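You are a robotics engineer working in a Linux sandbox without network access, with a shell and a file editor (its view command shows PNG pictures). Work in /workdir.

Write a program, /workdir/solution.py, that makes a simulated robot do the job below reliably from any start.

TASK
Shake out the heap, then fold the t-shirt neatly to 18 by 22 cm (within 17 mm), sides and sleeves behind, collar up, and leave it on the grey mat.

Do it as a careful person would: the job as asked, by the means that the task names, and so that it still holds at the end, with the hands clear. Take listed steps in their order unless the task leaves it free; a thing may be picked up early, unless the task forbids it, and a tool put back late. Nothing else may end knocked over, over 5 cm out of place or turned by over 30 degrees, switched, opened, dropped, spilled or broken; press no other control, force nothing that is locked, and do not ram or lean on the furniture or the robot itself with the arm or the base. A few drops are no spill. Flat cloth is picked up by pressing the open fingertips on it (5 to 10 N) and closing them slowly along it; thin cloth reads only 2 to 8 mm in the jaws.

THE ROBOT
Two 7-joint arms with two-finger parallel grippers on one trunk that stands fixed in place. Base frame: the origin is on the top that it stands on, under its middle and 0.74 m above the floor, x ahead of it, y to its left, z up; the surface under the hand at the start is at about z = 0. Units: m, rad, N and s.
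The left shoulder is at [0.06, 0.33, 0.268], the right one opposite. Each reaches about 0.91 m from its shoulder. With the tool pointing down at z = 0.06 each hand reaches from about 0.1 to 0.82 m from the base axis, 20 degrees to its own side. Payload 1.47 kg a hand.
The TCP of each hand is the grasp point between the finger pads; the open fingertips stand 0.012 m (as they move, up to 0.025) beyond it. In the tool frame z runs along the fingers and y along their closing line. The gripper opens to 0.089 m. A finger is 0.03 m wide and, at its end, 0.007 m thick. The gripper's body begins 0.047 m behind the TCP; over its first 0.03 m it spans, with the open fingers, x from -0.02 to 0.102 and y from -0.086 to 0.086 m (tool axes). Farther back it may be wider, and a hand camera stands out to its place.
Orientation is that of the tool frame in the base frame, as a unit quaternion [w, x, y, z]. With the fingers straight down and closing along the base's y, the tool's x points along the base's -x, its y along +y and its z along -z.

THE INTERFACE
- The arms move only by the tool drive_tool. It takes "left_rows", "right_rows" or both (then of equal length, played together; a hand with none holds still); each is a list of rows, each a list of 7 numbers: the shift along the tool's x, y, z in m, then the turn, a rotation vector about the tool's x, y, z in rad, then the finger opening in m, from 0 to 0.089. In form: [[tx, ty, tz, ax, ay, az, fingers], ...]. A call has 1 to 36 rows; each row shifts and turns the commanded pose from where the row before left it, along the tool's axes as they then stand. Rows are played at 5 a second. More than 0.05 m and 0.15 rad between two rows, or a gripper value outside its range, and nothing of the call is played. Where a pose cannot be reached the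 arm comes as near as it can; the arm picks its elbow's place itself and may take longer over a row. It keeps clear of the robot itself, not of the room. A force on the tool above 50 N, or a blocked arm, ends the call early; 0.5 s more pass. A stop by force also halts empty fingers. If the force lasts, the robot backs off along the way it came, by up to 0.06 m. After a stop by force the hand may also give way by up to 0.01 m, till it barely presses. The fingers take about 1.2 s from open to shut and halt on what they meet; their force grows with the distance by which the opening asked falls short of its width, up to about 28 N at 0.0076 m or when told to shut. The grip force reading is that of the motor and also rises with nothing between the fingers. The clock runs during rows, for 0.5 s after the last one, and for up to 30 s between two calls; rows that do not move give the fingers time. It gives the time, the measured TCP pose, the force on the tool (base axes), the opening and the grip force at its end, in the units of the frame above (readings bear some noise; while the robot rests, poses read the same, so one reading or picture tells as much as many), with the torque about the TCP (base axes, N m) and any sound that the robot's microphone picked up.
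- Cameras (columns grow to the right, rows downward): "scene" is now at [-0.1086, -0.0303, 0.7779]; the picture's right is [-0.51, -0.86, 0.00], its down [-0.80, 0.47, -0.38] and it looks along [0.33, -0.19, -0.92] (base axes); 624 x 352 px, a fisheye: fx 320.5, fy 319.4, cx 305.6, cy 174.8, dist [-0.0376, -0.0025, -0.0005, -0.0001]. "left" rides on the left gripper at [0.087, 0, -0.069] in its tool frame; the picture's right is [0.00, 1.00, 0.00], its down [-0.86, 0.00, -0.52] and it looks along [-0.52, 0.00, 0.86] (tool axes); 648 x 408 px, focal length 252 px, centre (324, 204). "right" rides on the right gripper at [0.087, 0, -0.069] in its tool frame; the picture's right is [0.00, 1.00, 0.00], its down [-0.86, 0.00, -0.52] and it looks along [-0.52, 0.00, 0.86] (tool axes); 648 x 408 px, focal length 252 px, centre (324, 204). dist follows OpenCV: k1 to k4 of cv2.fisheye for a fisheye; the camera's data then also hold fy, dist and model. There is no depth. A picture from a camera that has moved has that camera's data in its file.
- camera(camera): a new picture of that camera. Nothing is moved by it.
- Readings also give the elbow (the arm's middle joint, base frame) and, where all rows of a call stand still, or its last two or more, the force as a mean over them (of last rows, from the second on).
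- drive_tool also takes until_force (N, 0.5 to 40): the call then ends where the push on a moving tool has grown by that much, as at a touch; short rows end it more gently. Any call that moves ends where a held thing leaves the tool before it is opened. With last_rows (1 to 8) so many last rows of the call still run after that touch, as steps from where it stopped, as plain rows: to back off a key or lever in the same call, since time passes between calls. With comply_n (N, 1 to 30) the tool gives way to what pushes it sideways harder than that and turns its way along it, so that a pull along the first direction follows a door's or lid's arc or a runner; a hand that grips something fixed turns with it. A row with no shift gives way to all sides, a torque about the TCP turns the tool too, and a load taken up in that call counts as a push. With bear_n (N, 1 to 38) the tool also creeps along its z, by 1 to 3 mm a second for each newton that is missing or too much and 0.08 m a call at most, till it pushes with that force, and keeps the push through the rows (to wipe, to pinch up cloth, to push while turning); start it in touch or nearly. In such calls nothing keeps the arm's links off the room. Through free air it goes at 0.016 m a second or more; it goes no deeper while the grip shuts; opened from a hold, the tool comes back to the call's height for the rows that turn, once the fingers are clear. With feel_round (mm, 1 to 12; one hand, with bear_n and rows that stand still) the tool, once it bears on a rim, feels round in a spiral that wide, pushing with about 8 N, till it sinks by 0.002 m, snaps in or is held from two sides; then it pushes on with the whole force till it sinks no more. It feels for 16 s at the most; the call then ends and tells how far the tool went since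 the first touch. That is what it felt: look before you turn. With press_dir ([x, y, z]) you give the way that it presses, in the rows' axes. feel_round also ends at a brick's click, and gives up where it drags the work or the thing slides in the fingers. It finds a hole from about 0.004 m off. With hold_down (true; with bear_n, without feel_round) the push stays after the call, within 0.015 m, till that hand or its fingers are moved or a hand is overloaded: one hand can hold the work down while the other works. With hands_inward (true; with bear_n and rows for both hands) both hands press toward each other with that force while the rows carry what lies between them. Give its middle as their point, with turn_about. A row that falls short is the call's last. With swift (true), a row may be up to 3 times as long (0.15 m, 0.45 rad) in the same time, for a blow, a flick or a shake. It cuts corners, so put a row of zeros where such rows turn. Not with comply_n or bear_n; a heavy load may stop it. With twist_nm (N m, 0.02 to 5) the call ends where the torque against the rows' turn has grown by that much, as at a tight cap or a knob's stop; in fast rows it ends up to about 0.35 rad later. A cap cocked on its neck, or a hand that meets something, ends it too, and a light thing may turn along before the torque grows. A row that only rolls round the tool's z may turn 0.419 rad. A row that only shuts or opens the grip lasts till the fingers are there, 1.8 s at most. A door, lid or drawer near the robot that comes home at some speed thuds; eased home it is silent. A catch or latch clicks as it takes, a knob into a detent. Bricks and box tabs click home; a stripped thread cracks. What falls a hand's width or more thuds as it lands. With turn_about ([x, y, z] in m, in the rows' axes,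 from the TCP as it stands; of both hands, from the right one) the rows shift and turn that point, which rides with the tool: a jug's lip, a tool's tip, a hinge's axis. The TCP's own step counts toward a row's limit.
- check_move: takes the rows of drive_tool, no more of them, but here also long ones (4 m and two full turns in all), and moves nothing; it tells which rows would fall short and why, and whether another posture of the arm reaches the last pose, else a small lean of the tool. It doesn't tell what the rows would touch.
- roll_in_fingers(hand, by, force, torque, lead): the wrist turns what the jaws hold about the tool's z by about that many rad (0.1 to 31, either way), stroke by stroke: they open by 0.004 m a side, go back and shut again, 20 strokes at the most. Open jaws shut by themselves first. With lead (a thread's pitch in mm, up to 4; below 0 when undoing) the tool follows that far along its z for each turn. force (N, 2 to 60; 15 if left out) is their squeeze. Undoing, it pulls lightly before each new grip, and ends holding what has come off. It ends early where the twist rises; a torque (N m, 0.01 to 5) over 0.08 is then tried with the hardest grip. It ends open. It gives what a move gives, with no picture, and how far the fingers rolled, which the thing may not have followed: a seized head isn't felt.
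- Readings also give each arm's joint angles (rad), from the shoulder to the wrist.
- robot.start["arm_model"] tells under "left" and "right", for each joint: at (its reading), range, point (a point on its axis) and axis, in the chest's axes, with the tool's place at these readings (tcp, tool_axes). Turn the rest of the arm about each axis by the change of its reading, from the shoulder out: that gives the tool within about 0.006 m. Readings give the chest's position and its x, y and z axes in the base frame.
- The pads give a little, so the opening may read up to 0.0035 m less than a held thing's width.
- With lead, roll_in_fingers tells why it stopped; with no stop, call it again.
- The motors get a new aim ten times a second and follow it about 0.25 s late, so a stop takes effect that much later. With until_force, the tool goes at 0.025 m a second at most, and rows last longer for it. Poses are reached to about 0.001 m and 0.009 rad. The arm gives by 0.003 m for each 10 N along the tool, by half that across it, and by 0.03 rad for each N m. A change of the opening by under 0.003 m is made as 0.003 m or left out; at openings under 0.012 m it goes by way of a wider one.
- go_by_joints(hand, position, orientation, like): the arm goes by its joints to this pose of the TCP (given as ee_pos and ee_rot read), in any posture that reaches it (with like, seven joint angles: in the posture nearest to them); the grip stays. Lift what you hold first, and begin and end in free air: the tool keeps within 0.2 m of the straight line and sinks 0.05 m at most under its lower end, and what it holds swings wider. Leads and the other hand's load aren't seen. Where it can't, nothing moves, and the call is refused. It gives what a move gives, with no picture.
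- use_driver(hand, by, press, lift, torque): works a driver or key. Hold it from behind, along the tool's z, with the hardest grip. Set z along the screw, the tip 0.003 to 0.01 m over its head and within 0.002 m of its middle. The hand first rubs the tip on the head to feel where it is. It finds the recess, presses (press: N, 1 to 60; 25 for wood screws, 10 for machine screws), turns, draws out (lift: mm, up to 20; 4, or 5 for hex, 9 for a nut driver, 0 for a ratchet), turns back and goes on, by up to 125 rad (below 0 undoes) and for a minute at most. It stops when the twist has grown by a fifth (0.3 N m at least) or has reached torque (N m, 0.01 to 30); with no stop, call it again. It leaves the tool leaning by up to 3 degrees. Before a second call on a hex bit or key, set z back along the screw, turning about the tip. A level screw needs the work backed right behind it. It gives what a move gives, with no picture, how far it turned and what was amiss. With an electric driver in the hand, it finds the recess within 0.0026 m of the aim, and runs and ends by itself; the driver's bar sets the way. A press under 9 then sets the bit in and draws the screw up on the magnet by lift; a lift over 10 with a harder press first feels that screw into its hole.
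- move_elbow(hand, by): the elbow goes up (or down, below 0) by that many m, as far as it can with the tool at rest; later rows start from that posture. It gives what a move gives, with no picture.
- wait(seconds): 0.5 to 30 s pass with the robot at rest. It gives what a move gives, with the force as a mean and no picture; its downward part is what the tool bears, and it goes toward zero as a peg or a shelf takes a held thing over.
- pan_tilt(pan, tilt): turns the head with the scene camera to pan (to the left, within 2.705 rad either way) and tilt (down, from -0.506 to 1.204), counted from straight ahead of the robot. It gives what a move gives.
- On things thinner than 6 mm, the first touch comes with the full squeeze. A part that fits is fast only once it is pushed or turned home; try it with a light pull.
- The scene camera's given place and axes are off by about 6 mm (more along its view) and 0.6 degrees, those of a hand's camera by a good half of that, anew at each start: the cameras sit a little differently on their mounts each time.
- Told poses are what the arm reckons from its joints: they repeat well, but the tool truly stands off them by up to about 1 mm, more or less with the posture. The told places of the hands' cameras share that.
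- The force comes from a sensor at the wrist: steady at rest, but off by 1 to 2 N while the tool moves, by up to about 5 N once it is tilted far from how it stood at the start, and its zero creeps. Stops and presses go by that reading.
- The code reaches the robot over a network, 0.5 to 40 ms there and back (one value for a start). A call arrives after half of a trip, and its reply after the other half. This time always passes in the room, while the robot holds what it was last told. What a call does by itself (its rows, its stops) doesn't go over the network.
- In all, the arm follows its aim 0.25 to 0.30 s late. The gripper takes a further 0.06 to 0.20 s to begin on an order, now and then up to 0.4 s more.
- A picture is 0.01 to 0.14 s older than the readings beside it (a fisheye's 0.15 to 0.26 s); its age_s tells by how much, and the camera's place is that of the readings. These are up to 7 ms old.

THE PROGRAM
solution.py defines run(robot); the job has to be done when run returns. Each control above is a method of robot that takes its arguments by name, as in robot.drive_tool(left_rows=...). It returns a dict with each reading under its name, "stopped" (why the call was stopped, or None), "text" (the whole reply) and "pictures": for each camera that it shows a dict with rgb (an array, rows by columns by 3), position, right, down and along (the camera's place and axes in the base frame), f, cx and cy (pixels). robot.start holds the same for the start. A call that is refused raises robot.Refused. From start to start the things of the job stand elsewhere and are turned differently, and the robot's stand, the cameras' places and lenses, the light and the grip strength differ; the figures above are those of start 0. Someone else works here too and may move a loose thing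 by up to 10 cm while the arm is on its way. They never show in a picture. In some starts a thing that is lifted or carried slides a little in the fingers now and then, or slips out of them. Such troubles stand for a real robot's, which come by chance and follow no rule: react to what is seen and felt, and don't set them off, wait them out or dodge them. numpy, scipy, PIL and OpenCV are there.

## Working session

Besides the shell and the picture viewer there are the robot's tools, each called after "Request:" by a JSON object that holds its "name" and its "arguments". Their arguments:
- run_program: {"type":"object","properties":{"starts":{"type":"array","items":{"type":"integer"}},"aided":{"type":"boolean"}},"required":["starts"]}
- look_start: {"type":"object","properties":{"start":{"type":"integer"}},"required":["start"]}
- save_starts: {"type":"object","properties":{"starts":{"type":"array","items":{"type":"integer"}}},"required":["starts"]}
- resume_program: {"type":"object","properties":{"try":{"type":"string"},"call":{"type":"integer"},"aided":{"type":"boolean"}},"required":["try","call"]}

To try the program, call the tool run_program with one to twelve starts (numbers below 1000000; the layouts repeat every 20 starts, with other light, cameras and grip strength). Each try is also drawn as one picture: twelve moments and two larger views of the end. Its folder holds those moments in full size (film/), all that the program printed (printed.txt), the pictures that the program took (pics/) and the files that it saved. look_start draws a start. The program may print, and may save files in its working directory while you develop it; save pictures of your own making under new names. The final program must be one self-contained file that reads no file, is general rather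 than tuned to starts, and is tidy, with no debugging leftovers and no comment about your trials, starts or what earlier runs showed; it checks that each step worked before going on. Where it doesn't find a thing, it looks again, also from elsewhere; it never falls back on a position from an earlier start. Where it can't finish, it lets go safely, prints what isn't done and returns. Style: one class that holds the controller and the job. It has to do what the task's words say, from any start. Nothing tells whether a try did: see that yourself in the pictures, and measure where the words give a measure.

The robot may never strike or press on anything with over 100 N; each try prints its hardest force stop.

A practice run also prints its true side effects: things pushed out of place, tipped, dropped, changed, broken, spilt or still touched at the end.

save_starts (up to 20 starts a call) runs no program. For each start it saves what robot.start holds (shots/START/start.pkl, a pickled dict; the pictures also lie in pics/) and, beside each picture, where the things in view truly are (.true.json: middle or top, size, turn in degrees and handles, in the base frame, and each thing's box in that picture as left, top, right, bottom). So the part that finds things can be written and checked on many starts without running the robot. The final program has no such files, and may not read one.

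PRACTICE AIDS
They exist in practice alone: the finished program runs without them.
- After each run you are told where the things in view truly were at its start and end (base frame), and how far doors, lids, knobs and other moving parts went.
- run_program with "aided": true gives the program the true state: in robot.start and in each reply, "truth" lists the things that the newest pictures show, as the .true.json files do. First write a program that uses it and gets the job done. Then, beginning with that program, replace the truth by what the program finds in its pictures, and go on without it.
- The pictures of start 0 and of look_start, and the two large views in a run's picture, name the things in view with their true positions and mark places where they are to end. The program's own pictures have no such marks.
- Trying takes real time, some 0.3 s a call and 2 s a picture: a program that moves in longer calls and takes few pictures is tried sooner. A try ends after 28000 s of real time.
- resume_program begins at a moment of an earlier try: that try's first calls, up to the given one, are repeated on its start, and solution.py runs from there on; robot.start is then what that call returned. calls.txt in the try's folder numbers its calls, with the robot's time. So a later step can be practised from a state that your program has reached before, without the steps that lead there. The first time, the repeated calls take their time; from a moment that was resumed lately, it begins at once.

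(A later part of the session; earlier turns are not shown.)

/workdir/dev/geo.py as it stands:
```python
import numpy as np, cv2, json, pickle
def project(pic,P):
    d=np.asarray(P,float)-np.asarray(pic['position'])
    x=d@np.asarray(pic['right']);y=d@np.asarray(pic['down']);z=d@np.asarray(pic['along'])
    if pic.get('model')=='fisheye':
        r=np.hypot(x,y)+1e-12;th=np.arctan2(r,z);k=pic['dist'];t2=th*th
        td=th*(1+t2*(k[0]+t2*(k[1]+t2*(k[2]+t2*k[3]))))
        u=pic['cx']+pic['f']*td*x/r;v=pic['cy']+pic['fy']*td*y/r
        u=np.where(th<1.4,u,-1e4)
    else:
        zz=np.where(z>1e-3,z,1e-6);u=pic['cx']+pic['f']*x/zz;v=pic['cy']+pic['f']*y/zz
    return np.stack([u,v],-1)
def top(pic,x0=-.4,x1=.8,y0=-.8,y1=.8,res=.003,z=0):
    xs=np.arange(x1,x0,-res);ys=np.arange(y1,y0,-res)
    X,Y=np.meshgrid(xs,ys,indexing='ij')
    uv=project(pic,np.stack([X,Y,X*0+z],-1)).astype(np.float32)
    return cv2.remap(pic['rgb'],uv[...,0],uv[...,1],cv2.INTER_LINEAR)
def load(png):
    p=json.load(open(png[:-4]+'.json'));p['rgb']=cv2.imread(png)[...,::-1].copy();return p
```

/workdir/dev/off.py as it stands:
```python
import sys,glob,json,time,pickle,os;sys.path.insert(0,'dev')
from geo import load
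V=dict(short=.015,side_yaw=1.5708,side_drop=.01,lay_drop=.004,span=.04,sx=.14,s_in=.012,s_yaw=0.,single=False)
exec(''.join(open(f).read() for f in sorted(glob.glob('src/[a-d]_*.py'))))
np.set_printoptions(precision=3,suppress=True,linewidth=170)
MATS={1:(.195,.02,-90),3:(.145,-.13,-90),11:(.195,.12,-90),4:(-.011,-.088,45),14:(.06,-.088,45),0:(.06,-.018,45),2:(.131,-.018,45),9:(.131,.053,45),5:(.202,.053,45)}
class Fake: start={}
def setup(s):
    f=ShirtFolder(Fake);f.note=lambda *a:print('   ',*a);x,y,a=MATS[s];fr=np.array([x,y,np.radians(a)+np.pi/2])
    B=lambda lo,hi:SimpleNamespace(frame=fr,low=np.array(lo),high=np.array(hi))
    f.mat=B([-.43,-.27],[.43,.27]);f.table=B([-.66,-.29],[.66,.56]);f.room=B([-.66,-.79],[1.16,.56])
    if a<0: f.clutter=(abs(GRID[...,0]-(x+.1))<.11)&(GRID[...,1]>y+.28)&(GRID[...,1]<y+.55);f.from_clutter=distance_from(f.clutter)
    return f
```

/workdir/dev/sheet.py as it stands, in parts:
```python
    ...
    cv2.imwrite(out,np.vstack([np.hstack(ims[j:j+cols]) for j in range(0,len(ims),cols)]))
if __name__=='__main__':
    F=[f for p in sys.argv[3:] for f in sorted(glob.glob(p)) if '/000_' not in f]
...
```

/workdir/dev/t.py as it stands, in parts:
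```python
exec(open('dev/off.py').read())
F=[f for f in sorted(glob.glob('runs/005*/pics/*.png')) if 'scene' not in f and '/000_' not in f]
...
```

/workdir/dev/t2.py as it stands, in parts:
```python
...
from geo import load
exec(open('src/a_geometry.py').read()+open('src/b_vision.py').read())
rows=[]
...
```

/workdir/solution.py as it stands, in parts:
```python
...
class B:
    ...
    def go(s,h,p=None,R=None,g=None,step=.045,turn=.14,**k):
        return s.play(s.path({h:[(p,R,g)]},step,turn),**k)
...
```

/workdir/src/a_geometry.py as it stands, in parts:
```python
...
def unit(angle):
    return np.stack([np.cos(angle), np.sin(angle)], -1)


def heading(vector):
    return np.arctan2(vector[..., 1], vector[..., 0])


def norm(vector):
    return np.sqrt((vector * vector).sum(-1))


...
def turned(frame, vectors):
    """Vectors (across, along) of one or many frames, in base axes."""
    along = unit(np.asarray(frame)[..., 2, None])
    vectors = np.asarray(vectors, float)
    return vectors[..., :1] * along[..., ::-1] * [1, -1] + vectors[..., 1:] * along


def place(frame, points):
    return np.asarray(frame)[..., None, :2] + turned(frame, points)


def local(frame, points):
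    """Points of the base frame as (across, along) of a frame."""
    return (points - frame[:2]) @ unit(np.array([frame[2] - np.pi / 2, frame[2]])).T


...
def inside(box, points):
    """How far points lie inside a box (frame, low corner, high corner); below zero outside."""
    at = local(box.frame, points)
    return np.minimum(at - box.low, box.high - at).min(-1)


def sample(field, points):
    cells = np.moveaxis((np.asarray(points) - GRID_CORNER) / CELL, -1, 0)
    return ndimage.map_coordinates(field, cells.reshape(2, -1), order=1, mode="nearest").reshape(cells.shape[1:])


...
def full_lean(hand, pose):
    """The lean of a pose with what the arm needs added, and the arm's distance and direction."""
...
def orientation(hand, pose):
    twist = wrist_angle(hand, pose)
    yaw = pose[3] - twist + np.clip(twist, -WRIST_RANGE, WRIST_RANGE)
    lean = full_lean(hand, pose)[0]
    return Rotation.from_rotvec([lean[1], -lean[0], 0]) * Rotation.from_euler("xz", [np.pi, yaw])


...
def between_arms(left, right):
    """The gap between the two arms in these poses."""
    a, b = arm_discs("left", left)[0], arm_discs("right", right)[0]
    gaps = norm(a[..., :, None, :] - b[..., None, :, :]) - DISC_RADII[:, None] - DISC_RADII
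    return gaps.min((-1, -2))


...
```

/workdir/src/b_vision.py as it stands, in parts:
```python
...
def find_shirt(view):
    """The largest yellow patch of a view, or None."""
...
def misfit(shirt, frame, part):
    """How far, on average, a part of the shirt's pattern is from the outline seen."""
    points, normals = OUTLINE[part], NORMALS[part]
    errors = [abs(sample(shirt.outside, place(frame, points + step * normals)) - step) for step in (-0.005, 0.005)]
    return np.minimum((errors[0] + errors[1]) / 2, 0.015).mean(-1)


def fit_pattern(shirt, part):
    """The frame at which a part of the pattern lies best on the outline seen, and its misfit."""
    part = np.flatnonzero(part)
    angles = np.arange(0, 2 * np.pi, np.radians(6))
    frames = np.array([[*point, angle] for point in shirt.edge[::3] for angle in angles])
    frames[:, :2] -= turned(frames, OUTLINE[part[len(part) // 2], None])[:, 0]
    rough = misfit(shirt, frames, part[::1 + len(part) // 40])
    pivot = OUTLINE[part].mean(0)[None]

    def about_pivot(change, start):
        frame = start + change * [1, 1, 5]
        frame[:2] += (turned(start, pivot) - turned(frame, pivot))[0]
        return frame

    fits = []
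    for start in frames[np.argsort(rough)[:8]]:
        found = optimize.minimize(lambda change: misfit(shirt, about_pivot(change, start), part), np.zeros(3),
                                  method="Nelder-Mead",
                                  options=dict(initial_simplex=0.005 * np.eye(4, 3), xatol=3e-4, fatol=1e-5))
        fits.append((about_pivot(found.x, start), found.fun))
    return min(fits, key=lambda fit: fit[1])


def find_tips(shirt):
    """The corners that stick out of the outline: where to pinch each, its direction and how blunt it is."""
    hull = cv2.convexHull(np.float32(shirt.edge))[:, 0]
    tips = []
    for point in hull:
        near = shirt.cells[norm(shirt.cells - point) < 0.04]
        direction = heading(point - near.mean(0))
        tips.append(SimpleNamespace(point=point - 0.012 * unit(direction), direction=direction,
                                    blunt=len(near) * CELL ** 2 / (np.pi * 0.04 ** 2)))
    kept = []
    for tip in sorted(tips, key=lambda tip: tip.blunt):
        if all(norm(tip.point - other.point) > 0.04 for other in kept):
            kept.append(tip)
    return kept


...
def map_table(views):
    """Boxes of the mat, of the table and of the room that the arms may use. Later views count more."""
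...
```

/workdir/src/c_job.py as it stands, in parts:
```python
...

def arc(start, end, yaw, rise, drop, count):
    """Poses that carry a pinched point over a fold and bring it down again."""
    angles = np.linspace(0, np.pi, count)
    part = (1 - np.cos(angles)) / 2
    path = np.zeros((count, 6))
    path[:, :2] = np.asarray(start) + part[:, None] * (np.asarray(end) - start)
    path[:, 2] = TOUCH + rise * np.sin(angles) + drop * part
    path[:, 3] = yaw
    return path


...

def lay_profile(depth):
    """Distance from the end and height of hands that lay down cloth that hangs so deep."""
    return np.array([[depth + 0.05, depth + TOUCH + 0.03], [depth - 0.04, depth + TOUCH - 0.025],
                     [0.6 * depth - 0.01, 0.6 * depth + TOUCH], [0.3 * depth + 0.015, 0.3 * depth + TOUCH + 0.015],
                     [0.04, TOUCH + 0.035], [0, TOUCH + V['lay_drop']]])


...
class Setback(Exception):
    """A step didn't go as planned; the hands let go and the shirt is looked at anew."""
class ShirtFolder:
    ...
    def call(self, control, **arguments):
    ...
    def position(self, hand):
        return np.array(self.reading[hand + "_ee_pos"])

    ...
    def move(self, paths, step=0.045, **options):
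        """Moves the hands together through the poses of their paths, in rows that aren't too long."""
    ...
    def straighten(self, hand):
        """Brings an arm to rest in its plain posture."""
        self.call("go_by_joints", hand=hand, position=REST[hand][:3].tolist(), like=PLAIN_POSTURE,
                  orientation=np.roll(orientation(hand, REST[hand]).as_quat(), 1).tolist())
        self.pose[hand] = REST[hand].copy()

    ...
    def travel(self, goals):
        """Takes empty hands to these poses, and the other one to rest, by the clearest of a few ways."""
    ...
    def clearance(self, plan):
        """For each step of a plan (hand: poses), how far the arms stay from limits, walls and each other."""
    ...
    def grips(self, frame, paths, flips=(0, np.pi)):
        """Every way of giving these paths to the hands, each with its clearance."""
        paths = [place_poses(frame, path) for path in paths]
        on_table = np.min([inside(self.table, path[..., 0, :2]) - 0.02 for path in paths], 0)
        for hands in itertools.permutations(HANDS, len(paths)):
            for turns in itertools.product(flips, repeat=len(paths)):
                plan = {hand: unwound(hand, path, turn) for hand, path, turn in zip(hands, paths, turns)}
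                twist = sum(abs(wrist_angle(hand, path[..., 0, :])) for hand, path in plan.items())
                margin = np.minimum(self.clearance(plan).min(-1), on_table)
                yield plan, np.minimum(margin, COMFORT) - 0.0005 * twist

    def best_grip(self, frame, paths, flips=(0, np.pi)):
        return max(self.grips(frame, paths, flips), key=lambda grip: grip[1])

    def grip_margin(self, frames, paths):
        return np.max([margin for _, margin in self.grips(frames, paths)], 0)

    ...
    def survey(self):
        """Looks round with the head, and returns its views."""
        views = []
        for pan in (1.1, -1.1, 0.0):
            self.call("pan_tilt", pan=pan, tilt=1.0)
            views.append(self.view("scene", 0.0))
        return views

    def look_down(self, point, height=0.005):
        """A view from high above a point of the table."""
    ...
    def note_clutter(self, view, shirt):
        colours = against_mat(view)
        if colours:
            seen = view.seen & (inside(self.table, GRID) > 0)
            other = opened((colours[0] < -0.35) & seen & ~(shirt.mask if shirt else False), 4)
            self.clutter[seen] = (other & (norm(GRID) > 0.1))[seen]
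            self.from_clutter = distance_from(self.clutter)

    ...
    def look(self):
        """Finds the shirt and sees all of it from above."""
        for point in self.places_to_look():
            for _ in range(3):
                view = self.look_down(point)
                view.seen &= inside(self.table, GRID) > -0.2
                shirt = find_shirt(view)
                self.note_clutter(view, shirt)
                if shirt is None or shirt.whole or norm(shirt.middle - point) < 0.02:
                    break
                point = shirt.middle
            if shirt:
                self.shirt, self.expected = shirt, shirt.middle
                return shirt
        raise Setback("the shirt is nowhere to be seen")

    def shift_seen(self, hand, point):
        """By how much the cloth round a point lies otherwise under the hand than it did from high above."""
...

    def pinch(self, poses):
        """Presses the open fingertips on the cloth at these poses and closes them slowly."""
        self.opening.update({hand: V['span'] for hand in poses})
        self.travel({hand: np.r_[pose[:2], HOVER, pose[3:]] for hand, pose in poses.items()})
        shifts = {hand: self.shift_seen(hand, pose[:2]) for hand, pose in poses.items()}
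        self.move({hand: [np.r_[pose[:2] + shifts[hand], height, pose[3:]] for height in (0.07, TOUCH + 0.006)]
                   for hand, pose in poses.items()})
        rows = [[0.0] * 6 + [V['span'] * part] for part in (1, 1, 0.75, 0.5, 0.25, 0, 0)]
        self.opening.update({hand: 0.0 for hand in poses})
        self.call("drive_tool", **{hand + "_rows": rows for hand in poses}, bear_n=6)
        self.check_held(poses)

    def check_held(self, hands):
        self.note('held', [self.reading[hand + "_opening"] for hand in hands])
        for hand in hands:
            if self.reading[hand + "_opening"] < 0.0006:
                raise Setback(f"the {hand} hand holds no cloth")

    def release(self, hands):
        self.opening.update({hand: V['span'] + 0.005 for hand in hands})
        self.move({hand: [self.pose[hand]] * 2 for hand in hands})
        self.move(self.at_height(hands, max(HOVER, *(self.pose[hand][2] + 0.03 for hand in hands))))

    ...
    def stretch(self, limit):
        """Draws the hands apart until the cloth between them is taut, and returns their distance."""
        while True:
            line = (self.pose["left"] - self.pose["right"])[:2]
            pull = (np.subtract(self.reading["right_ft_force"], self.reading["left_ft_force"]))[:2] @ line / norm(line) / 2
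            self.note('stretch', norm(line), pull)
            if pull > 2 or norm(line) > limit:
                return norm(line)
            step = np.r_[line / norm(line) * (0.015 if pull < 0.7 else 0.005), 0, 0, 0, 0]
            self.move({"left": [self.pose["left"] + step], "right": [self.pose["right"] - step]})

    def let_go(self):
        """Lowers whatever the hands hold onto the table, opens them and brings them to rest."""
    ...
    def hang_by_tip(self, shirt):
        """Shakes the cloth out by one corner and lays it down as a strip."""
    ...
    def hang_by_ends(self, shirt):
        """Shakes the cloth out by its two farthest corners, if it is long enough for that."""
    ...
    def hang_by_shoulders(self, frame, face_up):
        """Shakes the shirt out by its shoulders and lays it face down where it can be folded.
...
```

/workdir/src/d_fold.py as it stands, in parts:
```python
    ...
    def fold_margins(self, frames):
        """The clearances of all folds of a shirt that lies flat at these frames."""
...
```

```bash
cd /workdir && python3 - <<'E'
import re
p='src/c_job.py';s=open(p).read()
old=s[s.index('def arc('):s.index('def lay_profile')]
new='''def arc(start, end, yaw, rise, drop, lean, count):
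    """Poses that carry a pinched point over a fold and bring it down again, the fingers leaning toward the fold."""
    angles = np.linspace(0, np.pi, count)
    part = (1 - np.cos(angles)) / 2
    back = unit(heading(np.subtract(start, end)))
    path = np.zeros((count, 6))
    path[:, 4:] = lean * part[:, None] * back
    path[:, :2] = np.asarray(start) + part[:, None] * (np.asarray(end) - start) - TOUCH * path[:, 4:]
    path[:, 2] = TOUCH * np.cos(lean * part) + rise * np.sin(angles) + drop * part
    path[:, 3] = yaw
    return path


def side_fold(side, line, cuff, hem, count=4):
    """The paths of the cuff and of the side seam near the hem in a fold along across = side * line."""
    paths = []
    for across, along in (cuff, hem):
        reach = side * across - line
        paths.append(arc((across, along), (side * (line - reach + V['short']), along), V['side_yaw'],
                         V['rise'] * reach, V['side_drop'], V['side_lean'], count))
    return paths


'''
s=s.replace(old,new)
old=s[s.index('    def pinch('):s.index('    def check_held')]
new='''    def pinch(self, poses):
        """Presses the open fingertips on the cloth at these poses and closes them slowly.

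        Returns for each hand how far it had to go from its pose to meet the cloth as planned."""
        self.opening.update({hand: V['span'] for hand in poses})
        self.travel({hand: np.r_[pose[:2], HOVER, pose[3:]] for hand, pose in poses.items()})
        shifts = {hand: self.shift_seen(hand, pose[:2]) for hand, pose in poses.items()}
        self.move({hand: [np.r_[pose[:2] + shifts[hand], height, pose[3:]] for height in (0.07, TOUCH + 0.006)]
                   for hand, pose in poses.items()})
        rows = [[0.0] * 6 + [V['span'] * part] for part in (1, 1, 0.75, 0.5, 0.25, 0, 0)]
        self.opening.update({hand: 0.0 for hand in poses})
        self.call("drive_tool", **{hand + "_rows": rows for hand in poses}, bear_n=6)
        self.check_held(poses)
        return shifts

'''
s=s.replace(old,new)
s=s.replace("""                self.shirt, self.expected = shirt, shirt.middle
""","""                self.shirt, self.expected = shirt, shirt.middle
                self.note('look', shirt.middle, shirt.area, len(shirt.print), shirt.whole)
""")
open(p,'w').write(s)
p='src/d_fold.py';s=open(p).read()
s+='''    def edge_seen(self, frame, start, direction):
        """Where the outline is met on the way from a point of the shirt; all in the shirt's frame."""
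        points = np.asarray(start) + np.arange(0, 0.35, 0.001)[:, None] * direction
        return points[np.argmax(sample(self.shirt.outside, place(frame, points)) > 0)]

    def carry(self, frame, paths, flips=(0, np.pi)):
        """Pinches the cloth at the first poses of the paths, takes it through the others and lets it go."""
        plan, margin = self.best_grip(frame, paths, flips)
        self.note('carry', {hand: path[[0, -1]] for hand, path in plan.items()}, margin)
        if margin < -0.015:
            raise Setback("the hands can't get at the fold")
        shifts = self.pinch({hand: path[0] for hand, path in plan.items()})
        self.snap('pinched', *plan)
        self.move({hand: path[1:] + np.r_[shifts[hand], 0, 0, 0, 0] for hand, path in plan.items()}, step=0.03)
        self.check_held(plan)
        self.snap('carried', *plan)
        self.release(plan)

    def fold_side(self, frame, side, line):
        """Folds one side with its sleeve onto the back."""
        cells = local(frame, self.shirt.cells)
        sleeve = cells[cells[:, 1] > 0.2]
        out = side * sleeve[:, 0]
        cuff = sleeve[out > out.max() - 0.018].mean(0)
        if V['cuff'] == 'mid':
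            cuff = self.edge_seen(frame, (0, cuff[1] - 0.035), [side, 0]) - [side * V['inset'], 0]
        hem = self.edge_seen(frame, (0, V['hem_along']), [side, 0]) - [side * V['inset'], 0]
        paths = side_fold(side, line, cuff, hem, 9)
        self.note('side', side, line, cuff, hem)
        if self.grip_margin(frame, paths) > -0.005 and not V['alone']:
            self.carry(frame, paths)
        else:
            for path in paths:
                self.carry(frame, [path])

    def fold_in_half(self, frame, left, right):
        """Folds the shoulders over onto the hem."""
        middle = (left + right) / 2
        paths = []
        for side in (1, -1):
            across = middle + side * 0.066
            top = self.edge_seen(frame, (across, 0.3), [0, 1])[1] - V['top_in']
            hem = self.edge_seen(frame, (middle, 0.1), [0, -1])[1]
            end = hem + 0.43 - top + V['top_short']
            paths.append(arc((across, top), (across, end), np.pi * (side < 0), V['top_rise'] * (top - end) / 2, V['top_drop'], V['top_lean'], 13))
            self.note('half', across, top, hem, end)
        self.carry(frame, paths)

    def refit(self, frame, part):
        return refine_pattern(self.shirt, frame, np.flatnonzero(part))[0]

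    def side_edge(self, frame, side):
        edges = [self.edge_seen(frame, (0, along), [side, 0])[0] for along in np.arange(0.04, 0.39, 0.03)]
        self.note('edge', side, np.array(edges))
        return np.median(edges)

    def fold(self, frame):
        """Folds the shirt, which lies flat and face down at the frame."""
        self.fold_side(frame, 1, WIDTH / 2)
        self.look()
        frame = self.refit(frame, (YOKE | BODY) & (OUTLINE[:, 0] < 0.06))
        right = self.side_edge(frame, 1)
        self.note('refit', frame)
        self.fold_side(frame, -1, WIDTH / 2)
        self.look()
        self.fold_in_half(frame, self.side_edge(frame, -1), self.side_edge(frame, 1))
        shirt = self.look()
        self.note('final', cv2.minAreaRect(np.float32(shirt.edge)), shirt.area)

    # ------------------------------------------------------------ the job

    def get_ready(self):
        """Brings the arms to rest and maps the table."""
        for hand in sorted(HANDS, key=lambda hand: -norm(self.position(hand)[:2] - REST["left"][:2] * [1, 0])):
            self.straighten(hand)
        views = self.survey()
        self.mat, self.table, self.room = map_table(views)
        for view in views:
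            view.seen &= inside(self.table, GRID) > 0
        heap = max(filter(None, map(find_shirt, views)), key=lambda shirt: shirt.area, default=None)
        self.expected = heap and heap.middle
        views.append(self.look_down(np.array([0.42, 0.05]), 0.0))
        self.note_clutter(views[-1], find_shirt(views[-1]))
        self.note('map', self.mat, self.table, self.room, self.expected)

    def next_step(self):
        """Does what the shirt's present state calls for, and tells whether the job is done."""
        shirt = self.look()
        face_up = len(shirt.print) > 300
        frame, error = fit_pattern(shirt, YOKE | BODY)
        self.note('whole', frame, error, face_up)
        if error < V['flat'] and not face_up:
            margins = self.fold_margins(frame)
            self.note('margins', np.array(margins))
            if min(margins) > -0.015:
                self.fold(frame)
                return True
        frame, error = fit_pattern(shirt, YOKE)
        self.note('yoke', frame, error)
        if not (error < 0.0025 and self.hang_by_shoulders(frame, face_up) or self.hang_by_ends(shirt)):
            self.hang_by_tip(shirt)
        return False

    def run(self):
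        self.get_ready()
        for _ in range(V['rounds']):
            try:
                if self.next_step():
                    break
            except Setback as setback:
                print("Starting over:", setback)
                self.note('setback', setback)
                self.let_go()
        self.travel({})


def run(robot):
    ShirtFolder(robot).run()
'''
open(p,'w').write(s)
p='src/b_vision.py';s=open(p).read()
old=s[s.index('def fit_pattern'):s.index('def find_tips')]
new='''def refine_pattern(shirt, start, part):
    """The frame near a given one at which a part of the pattern lies best on the outline seen, and its misfit."""
    pivot = OUTLINE[part].mean(0)[None]

    def changed(change):
        frame = start + change * [1, 1, 5]
        frame[:2] += (turned(start, pivot) - turned(frame, pivot))[0]
        return frame

    found = optimize.minimize(lambda change: misfit(shirt, changed(change), part), np.zeros(3), method="Nelder-Mead",
                              options=dict(initial_simplex=0.005 * np.eye(4, 3), xatol=3e-4, fatol=1e-5))
    return changed(found.x), found.fun


def fit_pattern(shirt, part):
    """The frame at which a part of the pattern lies best on the outline seen, and its misfit."""
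    part = np.flatnonzero(part)
    angles = np.arange(0, 2 * np.pi, np.radians(6))
    frames = np.array([[*point, angle] for point in shirt.edge[::3] for angle in angles])
    frames[:, :2] -= turned(frames, OUTLINE[part[len(part) // 2], None])[:, 0]
    rough = misfit(shirt, frames, part[::1 + len(part) // 40])
    return min((refine_pattern(shirt, start, part) for start in frames[np.argsort(rough)[:8]]), key=lambda fit: fit[1])


'''
s=s.replace(old,new);open(p,'w').write(s)
E
cat > dev/hook.py <<'E'


# ---- dev hook
import time as _time
np.set_printoptions(precision=3, suppress=True, linewidth=250)
_log = []
def _note(self, *a):
    line = 't%.1f r%.0f p%d ' % (self.reading['time'], _time.time() - _t0, self.pics) + ' '.join(
        ('%.4f' % x if isinstance(x, float) else str(x).replace('\n', '')) for x in a)
    if a[0] == 'look' and self.truth:
        line += ' TRUTH ' + str(self.truth)
    _log.append(line)
    open('log.txt', 'w').write('\n'.join(_log) + '\n')
def _snap(self, name, *hands):
    if V['snaps']:
        for camera in hands or ['scene']:
            self.call('camera', camera=camera)
        self.note('snap', name)
_call = ShirtFolder.call
def _call2(self, control, **k):
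    if self.reading['time'] > V['limit']:
        self.note('LIMIT'); raise SystemExit
    r = _call(self, control, **k)
    self.pics += len(r.get('pictures') or {})
    for t in r.get('truth') or []:
        if 'shirt' in t['name']:
            self.truth = {k: v for k, v in t.items() if k not in ('name', 'box')}
    return r
ShirtFolder.note, ShirtFolder.snap, ShirtFolder.call, ShirtFolder.pics, ShirtFolder.truth = _note, _snap, _call2, 0, None
_t0 = _time.time()
def run(robot):
    key = tuple(np.round(robot.start['pictures']['scene']['position'], 4).tolist()) if robot.start.get('pictures') else None
    V.update(VARIANTS.get(key, {}))
    job = ShirtFolder(robot)
    job.note('V', VARIANTS.get(key))
    try:
        job.run()
    except SystemExit:
        pass
    except Exception:
        import traceback
        job.note('EXC', traceback.format_exc()); print(traceback.format_exc()[-600:])
    job.note('end')
    print(_log[-2][:200] if len(_log) > 1 else '', _log[-1])
E
cat > dev/build.py <<'E'
import glob,pickle,numpy as np,sys
DEF=dict(short=.015,side_yaw=1.5708,side_drop=.01,side_lean=0.,rise=.85,lay_drop=.004,span=.04,sx=.14,s_in=.012,s_yaw=0.,single=False,alone=False,
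 cuff='tip',inset=.008,hem_along=.03,top_in=.01,top_short=.01,top_rise=.85,top_drop=.015,top_lean=0.,flat=.005,rounds=7,limit=400,snaps=True)
def source(): return ''.join(open(f).read() for f in sorted(glob.glob('src/[a-d]_*.py')))
def build(variants={},**d):
    VV={}
    for s,v in variants.items():
        st=pickle.load(open(f'shots/{s}/start.pkl','rb'))
        VV[tuple(np.round(st['pictures']['scene']['position'],4).tolist())]=v
    assert len(VV)==len(variants)
    open('solution.py','w').write(source()+f'\nV={dict(DEF,**d)!r}\nVARIANTS={VV!r}\n'+open('dev/hook.py').read())
if __name__=='__main__': build()
E
python3 - <<'E'
p='/workdir/dev/off.py';s=open(p).read()
import re
s=re.sub(r"V=dict\(.*\n","from build import DEF\nV=dict(DEF)\n",s,1);open(p,'w').write(s)
E
cat > dev/mock.py <<'E'
# kinematic mock with a scripted flat shirt: finds exceptions and over-long rows
exec(open('dev/off.py').read())
class Robot:
    class Refused(Exception):pass
    def __init__(s):
        s.p={h:REST[h][:3].copy() for h in HANDS};s.r={h:orientation(h,REST[h]) for h in HANDS};s.o={h:.089 for h in HANDS};s.t=0;s.start=s.reply()
    def reply(s):
        d=dict(stopped=None,time=s.t)
        for h in HANDS:
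            d[h+'_ee_pos']=s.p[h].tolist();d[h+'_ee_rot']=np.roll(s.r[h].as_quat(),1).tolist();d[h+'_opening']=max(s.o[h],.003)
            d[h+'_ft_force']=[0,0,0];d[h+'_elbow']=[*SHOULDER[h],.5]
        return d
    def drive_tool(s,left_rows=None,right_rows=None,swift=False,**k):
        if left_rows and right_rows: assert len(left_rows)==len(right_rows)
        for h,rows in zip(HANDS,(left_rows,right_rows)):
            if not rows:continue
            assert 1<=len(rows)<=36,len(rows);n=len(rows)
            for r in rows:
                r=np.array(r);assert norm(r[:3])<=.05*(3 if swift else 1) and norm(r[3:6])<=.15*(3 if swift else 1),r
                s.p[h]=s.p[h]+s.r[h].apply(r[:3]);s.r[h]=s.r[h]*Rotation.from_rotvec(r[3:6]);s.o[h]=r[6]
        s.t+=n*.2+.5;return s.reply()
    def go_by_joints(s,hand,position,orientation,like):
        s.p[hand]=np.array(position);s.r[hand]=Rotation.from_quat(np.roll(orientation,-1));return s.reply()
    def pan_tilt(s,**k):return s.reply()
def poly_view(P):
    m=cv2.fillPoly(np.zeros(GRID.shape[:2],np.uint8),[np.int32((P-GRID_CORNER)/CELL+.5)[:,::-1]],1)
    z=np.zeros(m.shape,np.float32);return SimpleNamespace(yellow=np.float32(m),red=z,light=z,seen=z==0)
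def make(layout):
    f=setup(layout);f.robot=Robot();f.reading=f.robot.start;f.snap=lambda *a:None
    f.note=lambda *a:print('  t%.1f'%f.reading['time'],*[str(x).replace('\n','') for x in a])
    f.view=lambda *a:poly_view(f.poly);f.note_clutter=lambda *a:None
    return f
if __name__=='__main__':
    f=make(1);fr=np.array([.16,0.,0.1]);P=OUTLINE.copy();f.poly=place(fr,P);f.expected=np.array([.4,0])
    fs=f.fold_side
    def fold_side(frame,side,line):
        fs(frame,side,line);P[:,0]=side*np.minimum(side*P[:,0],line);f.poly=place(fr,P)
    f.fold_side=fold_side
    t=time.time();print(f.next_step(),time.time()-t)
    f.poly=place(fr+[.05,-.1,.4],OUTLINE);s=f.look()
    for up in(0,1):
        t=time.time();print(f.hang_by_shoulders(fr+[.05,-.1,.4],up),time.time()-t)
    t=time.time();f.hang_by_ends(s);print(time.time()-t)
    t=time.time();f.hang_by_tip(s);print(time.time()-t)
    f.let_go()
E
python3 dev/mock.py 2>&1 | cut -c1-260
```

```text
  t3.0 look [0.377 0.035] 0.14926799999999998 0 True
  t3.0 whole [0.162 0.002 0.101] 0.000988430343568325 False
  t3.0 margins [ 0.077  0.04   0.044  0.037  0.026  0.024 -0.013]
  t3.0 side 1 0.09 [0.237 0.322] [0.151 0.03 ]
  t3.0 carry {'left': array([[ 0.506, -0.202,  0.028,  0.101,  0.   ,  0.   ],       [ 0.478,  0.076,  0.038,  0.101,  0.   ,  0.   ]]), 'right': array([[ 0.207, -0.145,  0.028,  0.101,  0.   ,  0.   ],       [ 0.196, -0.039,  0.038,  0.101,  0.   ,  0.   ]])}
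  t9.5 hover left [-0.002 -0.002] 0.0 0.02653927813163482
  t9.5 hover right [-0.002 -0.002] 0.0 0.022198731501057084
  t12.5 held [0.003, 0.003]
  t16.2 held [0.003, 0.003]
  t20.5 look [0.377 0.097] 0.11393199999999999 0 True
  t20.5 edge 1 [0.093 0.092 0.093 0.092 0.093 0.092 0.093 0.092 0.093 0.092 0.093 0.092]
  t20.5 refit [0.162 0.003 0.102]
  t20.5 side -1 0.09 [-0.236  0.324] [-0.151  0.03 ]
  t20.5 carry {'left': array([[ 0.46 ,  0.27 ,  0.028,  0.102,  0.   ,  0.   ],       [ 0.488, -0.005,  0.038,  0.102,  0.   ,  0.   ]]), 'right': array([[0.176, 0.156, 0.028, 3.243, 0.   , 0.   ],       [0.187, 0.05 , 0.038, 3.243, 0.   , 0.   ]])} 0.00805286
  t24.6 hover left [-0.002 -0.002] 0.0 0.020127118644067795
  t24.6 hover right [-0.002 -0.002] 0.0 0.020169851380042462
  t27.6 held [0.003, 0.003]
  t31.3 held [0.003, 0.003]
  t37.2 look [0.381 0.022] 0.07855999999999999 0 True
  t37.2 edge -1 [-0.091 -0.09  -0.091 -0.09  -0.091 -0.09  -0.091 -0.09  -0.091 -0.09  -0.091 -0.09 ]
  t37.2 edge 1 [0.093 0.092 0.093 0.092 0.093 0.092 0.093 0.092 0.093 0.092 0.093 0.092]
  t37.2 half 0.067 0.418 -0.0020000000000000018 0.02000000000000001
  t37.2 half -0.065 0.418 -0.0020000000000000018 0.02000000000000001
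  t37.2 carry {'right': array([[ 0.585, -0.022,  0.028, -1.469,  0.   ,  0.   ],       [ 0.189, -0.062,  0.043, -1.469,  0.   ,  0.   ]]), 'left': array([[0.571, 0.11 , 0.028, 1.672, 0.   , 0.   ],       [0.175, 0.069, 0.043, 1.672, 0.   , 0.   ]])} -0.0135870
  t41.9 hover right [-0.002 -0.002] 0.0 0.02335456475583864
  t41.9 hover left [-0.002 -0.002] 0.0 0.025477707006369428
  t44.9 held [0.003, 0.003]
  t50.2 held [0.003, 0.003]
  t59.6 look [0.381 0.022] 0.07855999999999999 0 True
  t59.6 final ((0.3821979761123657, 0.024019800126552582), (0.4445825517177582, 0.18229080736637115), 5.710590839385986) 0.07855999999999999
True 0.5368037223815918
  t59.6 look [0.383 0.021] 0.14926399999999998 0 True
  t59.6 shoulders [(array([0.592, 0.01 , 3.174]), np.float64(0.019025593874830892), 1)]
  t63.1 hover right [-0.002 -0.002] 0.0 0.021253985122210415
  t63.1 hover left [-0.002 -0.002] 0.0 0.02975557917109458
  t66.1 held [0.003, 0.003]
  t71.7 held [0.003, 0.003]
  t71.7 stretch 0.28000000000000014 0.0
  t75.1 held [0.003, 0.003]
  t80.5 held [0.003, 0.003]
True 1.143798589706421
  t82.3 shoulders [(array([ 0.266, -0.118,  1.079]), np.float64(-0.0005204951692515361), -1), (array([ 0.269,  0.087, -1.197]), np.float64(0.00013755925168632043), -1)]
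  t88.2 hover right [-0.002 -0.002] 0.0 0.021253985122210415
  t88.2 hover left [-0.002 -0.002] 0.0 0.02975557917109458
  t91.2 held [0.003, 0.003]
  t98.0 held [0.003, 0.003]
  t98.0 stretch 0.28 0.0
  t98.7 stretch 0.31000000000000005 0.0
  t102.1 held [0.003, 0.003]
  t108.9 held [0.003, 0.003]
True 2.2205474376678467
  t110.7 ends {'right': array([ 0.292, -0.225,  0.028,  1.385,  0.   ,  0.   ]), 'left': array([ 0.384,  0.267,  0.028, -1.756,  0.   ,  0.   ])} [ 0.234 -0.252  0.028] 0.04 -1
  t113.5 hover right [-0.002 -0.002] 0.0 0.01910828025477707
  t113.5 hover left [-0.002 -0.002] 0.0 0.019088016967126194
  t116.5 held [0.003, 0.003]
  t122.4 held [0.003, 0.003]
  t122.4 stretch 0.4997522301242122 0.0
  t123.1 stretch 0.5297522301242121 0.0
  t126.5 held [0.003, 0.003]
  t130.8 held [0.003, 0.003]
0.4412834644317627
  t132.6 tip {'right': array([0.384, 0.267, 0.028, 1.895, 0.   , 0.   ])} [ 0.165 -0.109 -1.324] -0.052643702279009934
  t138.7 hover right [-0.002 -0.002] 0.0 0.019088016967126194
  t141.7 held [0.003]
  t149.8 held [0.003]
  t157.8 held [0.003]
0.3011198043823242<stdin>:3: DeprecationWarning: 'count' is passed as positional argument
```

Request:
{"name": "save_starts", "arguments": {"starts": [21,27,31,39]}}

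```text
shots/21: start.pkl, pics/000_scene.true.json, pics/000_right.true.json, pics/000_left.true.json
shots/27: start.pkl, pics/000_scene.true.json, pics/000_right.true.json, pics/000_left.true.json
shots/31: start.pkl, pics/000_scene.true.json, pics/000_right.true.json, pics/000_left.true.json
shots/39: start.pkl, pics/000_scene.true.json, pics/000_right.true.json, pics/000_left.true.json
```

```bash
cd /workdir && sed -i 's/margin = np.minimum(self.clearance(plan).min(-1), on_table)/margin = np.minimum(self.clearance({**REST, **plan}).min(-1), on_table)/' src/c_job.py && cat > dev/t.py <<'E'
exec(open('dev/off.py').read())
f=setup(1)
for fr in ([.162,0,.1],[.162,0,0],[.2,0,0]):
  fr=np.array(fr)
  paths=[arc((s*.066,.418),(s*.066,.02),np.pi*(s<0),.17,.015,0,9) for s in(1,-1)]
  plan,m=f.best_grip(fr,paths);print(m)
  print(between_arms(plan['left'],plan['right']))
  for h in plan: print(h,f.clearance({h:plan[h]}),norm(full_lean(h,plan[h])[0]))
E
python3 dev/t.py; cat dev/e5.py; tail -30 runs/008*/printed.txt
```

```text
-0.013658393910659962
[0.022 0.022 0.022 0.022 0.022 0.022 0.022 0.022 0.022]
right [0.099 0.111 0.106 0.097 0.084 0.066 0.046 0.03  0.024] [0. 0. 0. 0. 0. 0. 0. 0. 0.]
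left [ 0.1    0.098  0.092  0.08   0.063  0.04   0.015 -0.004 -0.012] [0. 0. 0. 0. 0. 0. 0. 0. 0.]
0.004153735572928001
[0.022 0.022 0.022 0.022 0.022 0.022 0.022 0.022 0.022]
right [0.103 0.105 0.099 0.089 0.074 0.053 0.031 0.013 0.006] [0. 0. 0. 0. 0. 0. 0. 0. 0.]
left [0.103 0.105 0.099 0.089 0.074 0.053 0.031 0.013 0.006] [0. 0. 0. 0. 0. 0. 0. 0. 0.]
0.019987291771046103
[0.022 0.022 0.022 0.022 0.022 0.022 0.022 0.022 0.022]
right [0.065 0.08  0.104 0.095 0.082 0.064 0.045 0.029 0.023] [0. 0. 0. 0. 0. 0. 0. 0. 0.]
left [0.065 0.08  0.104 0.095 0.082 0.064 0.045 0.029 0.023] [0. 0. 0. 0. 0. 0. 0. 0. 0.]
def run(robot):
    b=B(robot);f=open('log.txt','w')
    for h,s in(('left',1),('right',-1)): b.goj(h,[.47,s*.35,.3],down(0),[0,0,0,1.4,0,1.4,0])
    for c,beta,yl,yr,z in [((.2,0),90,90,-90,.1),((.45,0),90,90,-90,.1),((.45,0),90,0,0,.1),((.25,.05),135,135,-45,.1),((.42,.25),135,100,-45,.1),((.38,0),20,20,-160,.1)]:
        u=np.array([np.cos(np.radians(beta)),np.sin(np.radians(beta))]);c=np.array(c)
        G=lambda d:{'left':[([*(c+u*d/2),z],down(np.radians(yl)),.04)],'right':[([*(c-u*d/2),z],down(np.radians(yr)),.04)]}
        b.play(b.path({'left':[([.4,.35,.2],down(np.radians(yl/2)),.04)],'right':[([.4,-.35,.2],down(np.radians(yr/2)),.04)]}))
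        b.play(b.path(G(.22)))
        for d in(.16,.14,.12,.10,.08):
            P=b.path(G(d));o=robot.check_move(**{h+'_rows':b.rows(h,p) for h,p in P.items()})
            o2=b.play(P,until_force=3)
            print(c,beta,yl,d,'got %.3f'%np.linalg.norm(b.pos('left')-b.pos('right')),o['text'].replace('\n','|')[:150],o2['stopped'],b.last['left_elbow'],file=f)
            if d==.14:b.cam('scene')
            if o2['stopped']:break
        b.play(b.path(G(.22)))
    f.close()
  STOPPED stopped in row 1 (left hand): the force on the tool changed by as much as was asked (hand on the other arm); the commanded pose now lies on the row's line, as far along as the tool got
  STOPPED stopped in row 1 (left hand): the force on the tool changed by as much as was asked (hand on the other arm); the commanded pose now lies on the row's line, as far along as the tool got
  STOPPED stopped in row 1 (right hand): the force on the tool changed by as much as was asked (hand on the other arm); the commanded pose now lies on the row's line, as far along as the tool got
  STOPPED stopped in row 1 (left hand): the force on the tool changed by as much as was asked (hand on the other arm); the commanded pose now lies on the row's line, as far along as the tool got
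  STOPPED stopped in row 1 (left hand): the force on the tool changed by as much as was asked (hand on the other arm); the commanded pose now lies on the row's line, as far along as the tool got
  STOPPED stopped in row 1 (left hand): the force on the tool changed by as much as was asked (hand on the other arm); the commanded pose now lies on the row's line, as far along as the tool got
```

```bash
cd /workdir && cat > dev/b1.py <<'E'
import sys;sys.path.insert(0,'dev')
from build import build
K='sx s_in s_yaw side_yaw inset cuff side_lean alone top_in top_lean'.split()
T={1:(.14,.012,0,1.57,.008,'tip',0,0,.01,0),3:(.11,.012,0,0,.008,'tip',0,0,.003,0),6:(.17,.012,0,1.57,.008,'mid',0,0,.01,.5),
7:(.14,.004,0,1.57,.002,'tip',0,0,.02,0),8:(.14,.008,1.57,0,.004,'mid',0,0,.003,.5),11:(.11,.004,0,1.57,.008,'tip',.5,0,.02,.5),
12:(.17,.004,0,1.57,.008,'tip',0,1,.01,0),19:(.11,.008,1.57,0,.008,'tip',.5,0,.01,.5),21:(.17,.008,1.57,1.57,.002,'mid',.5,0,.003,0),
27:(.14,.012,0,1.57,.008,'tip',0,0,.01,0),31:(.14,.002,0,0,.008,'mid',0,1,.003,.5),39:(.12,.008,0,1.57,.015,'tip',.5,0,.02,.5)}
VV={s:dict(zip(K,v)) for s,v in T.items()};VV[27]['span']=.03
build(VV,limit=250)
E
python3 dev/b1.py && python3 -c "import solution"
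```

```text
(no output)
```

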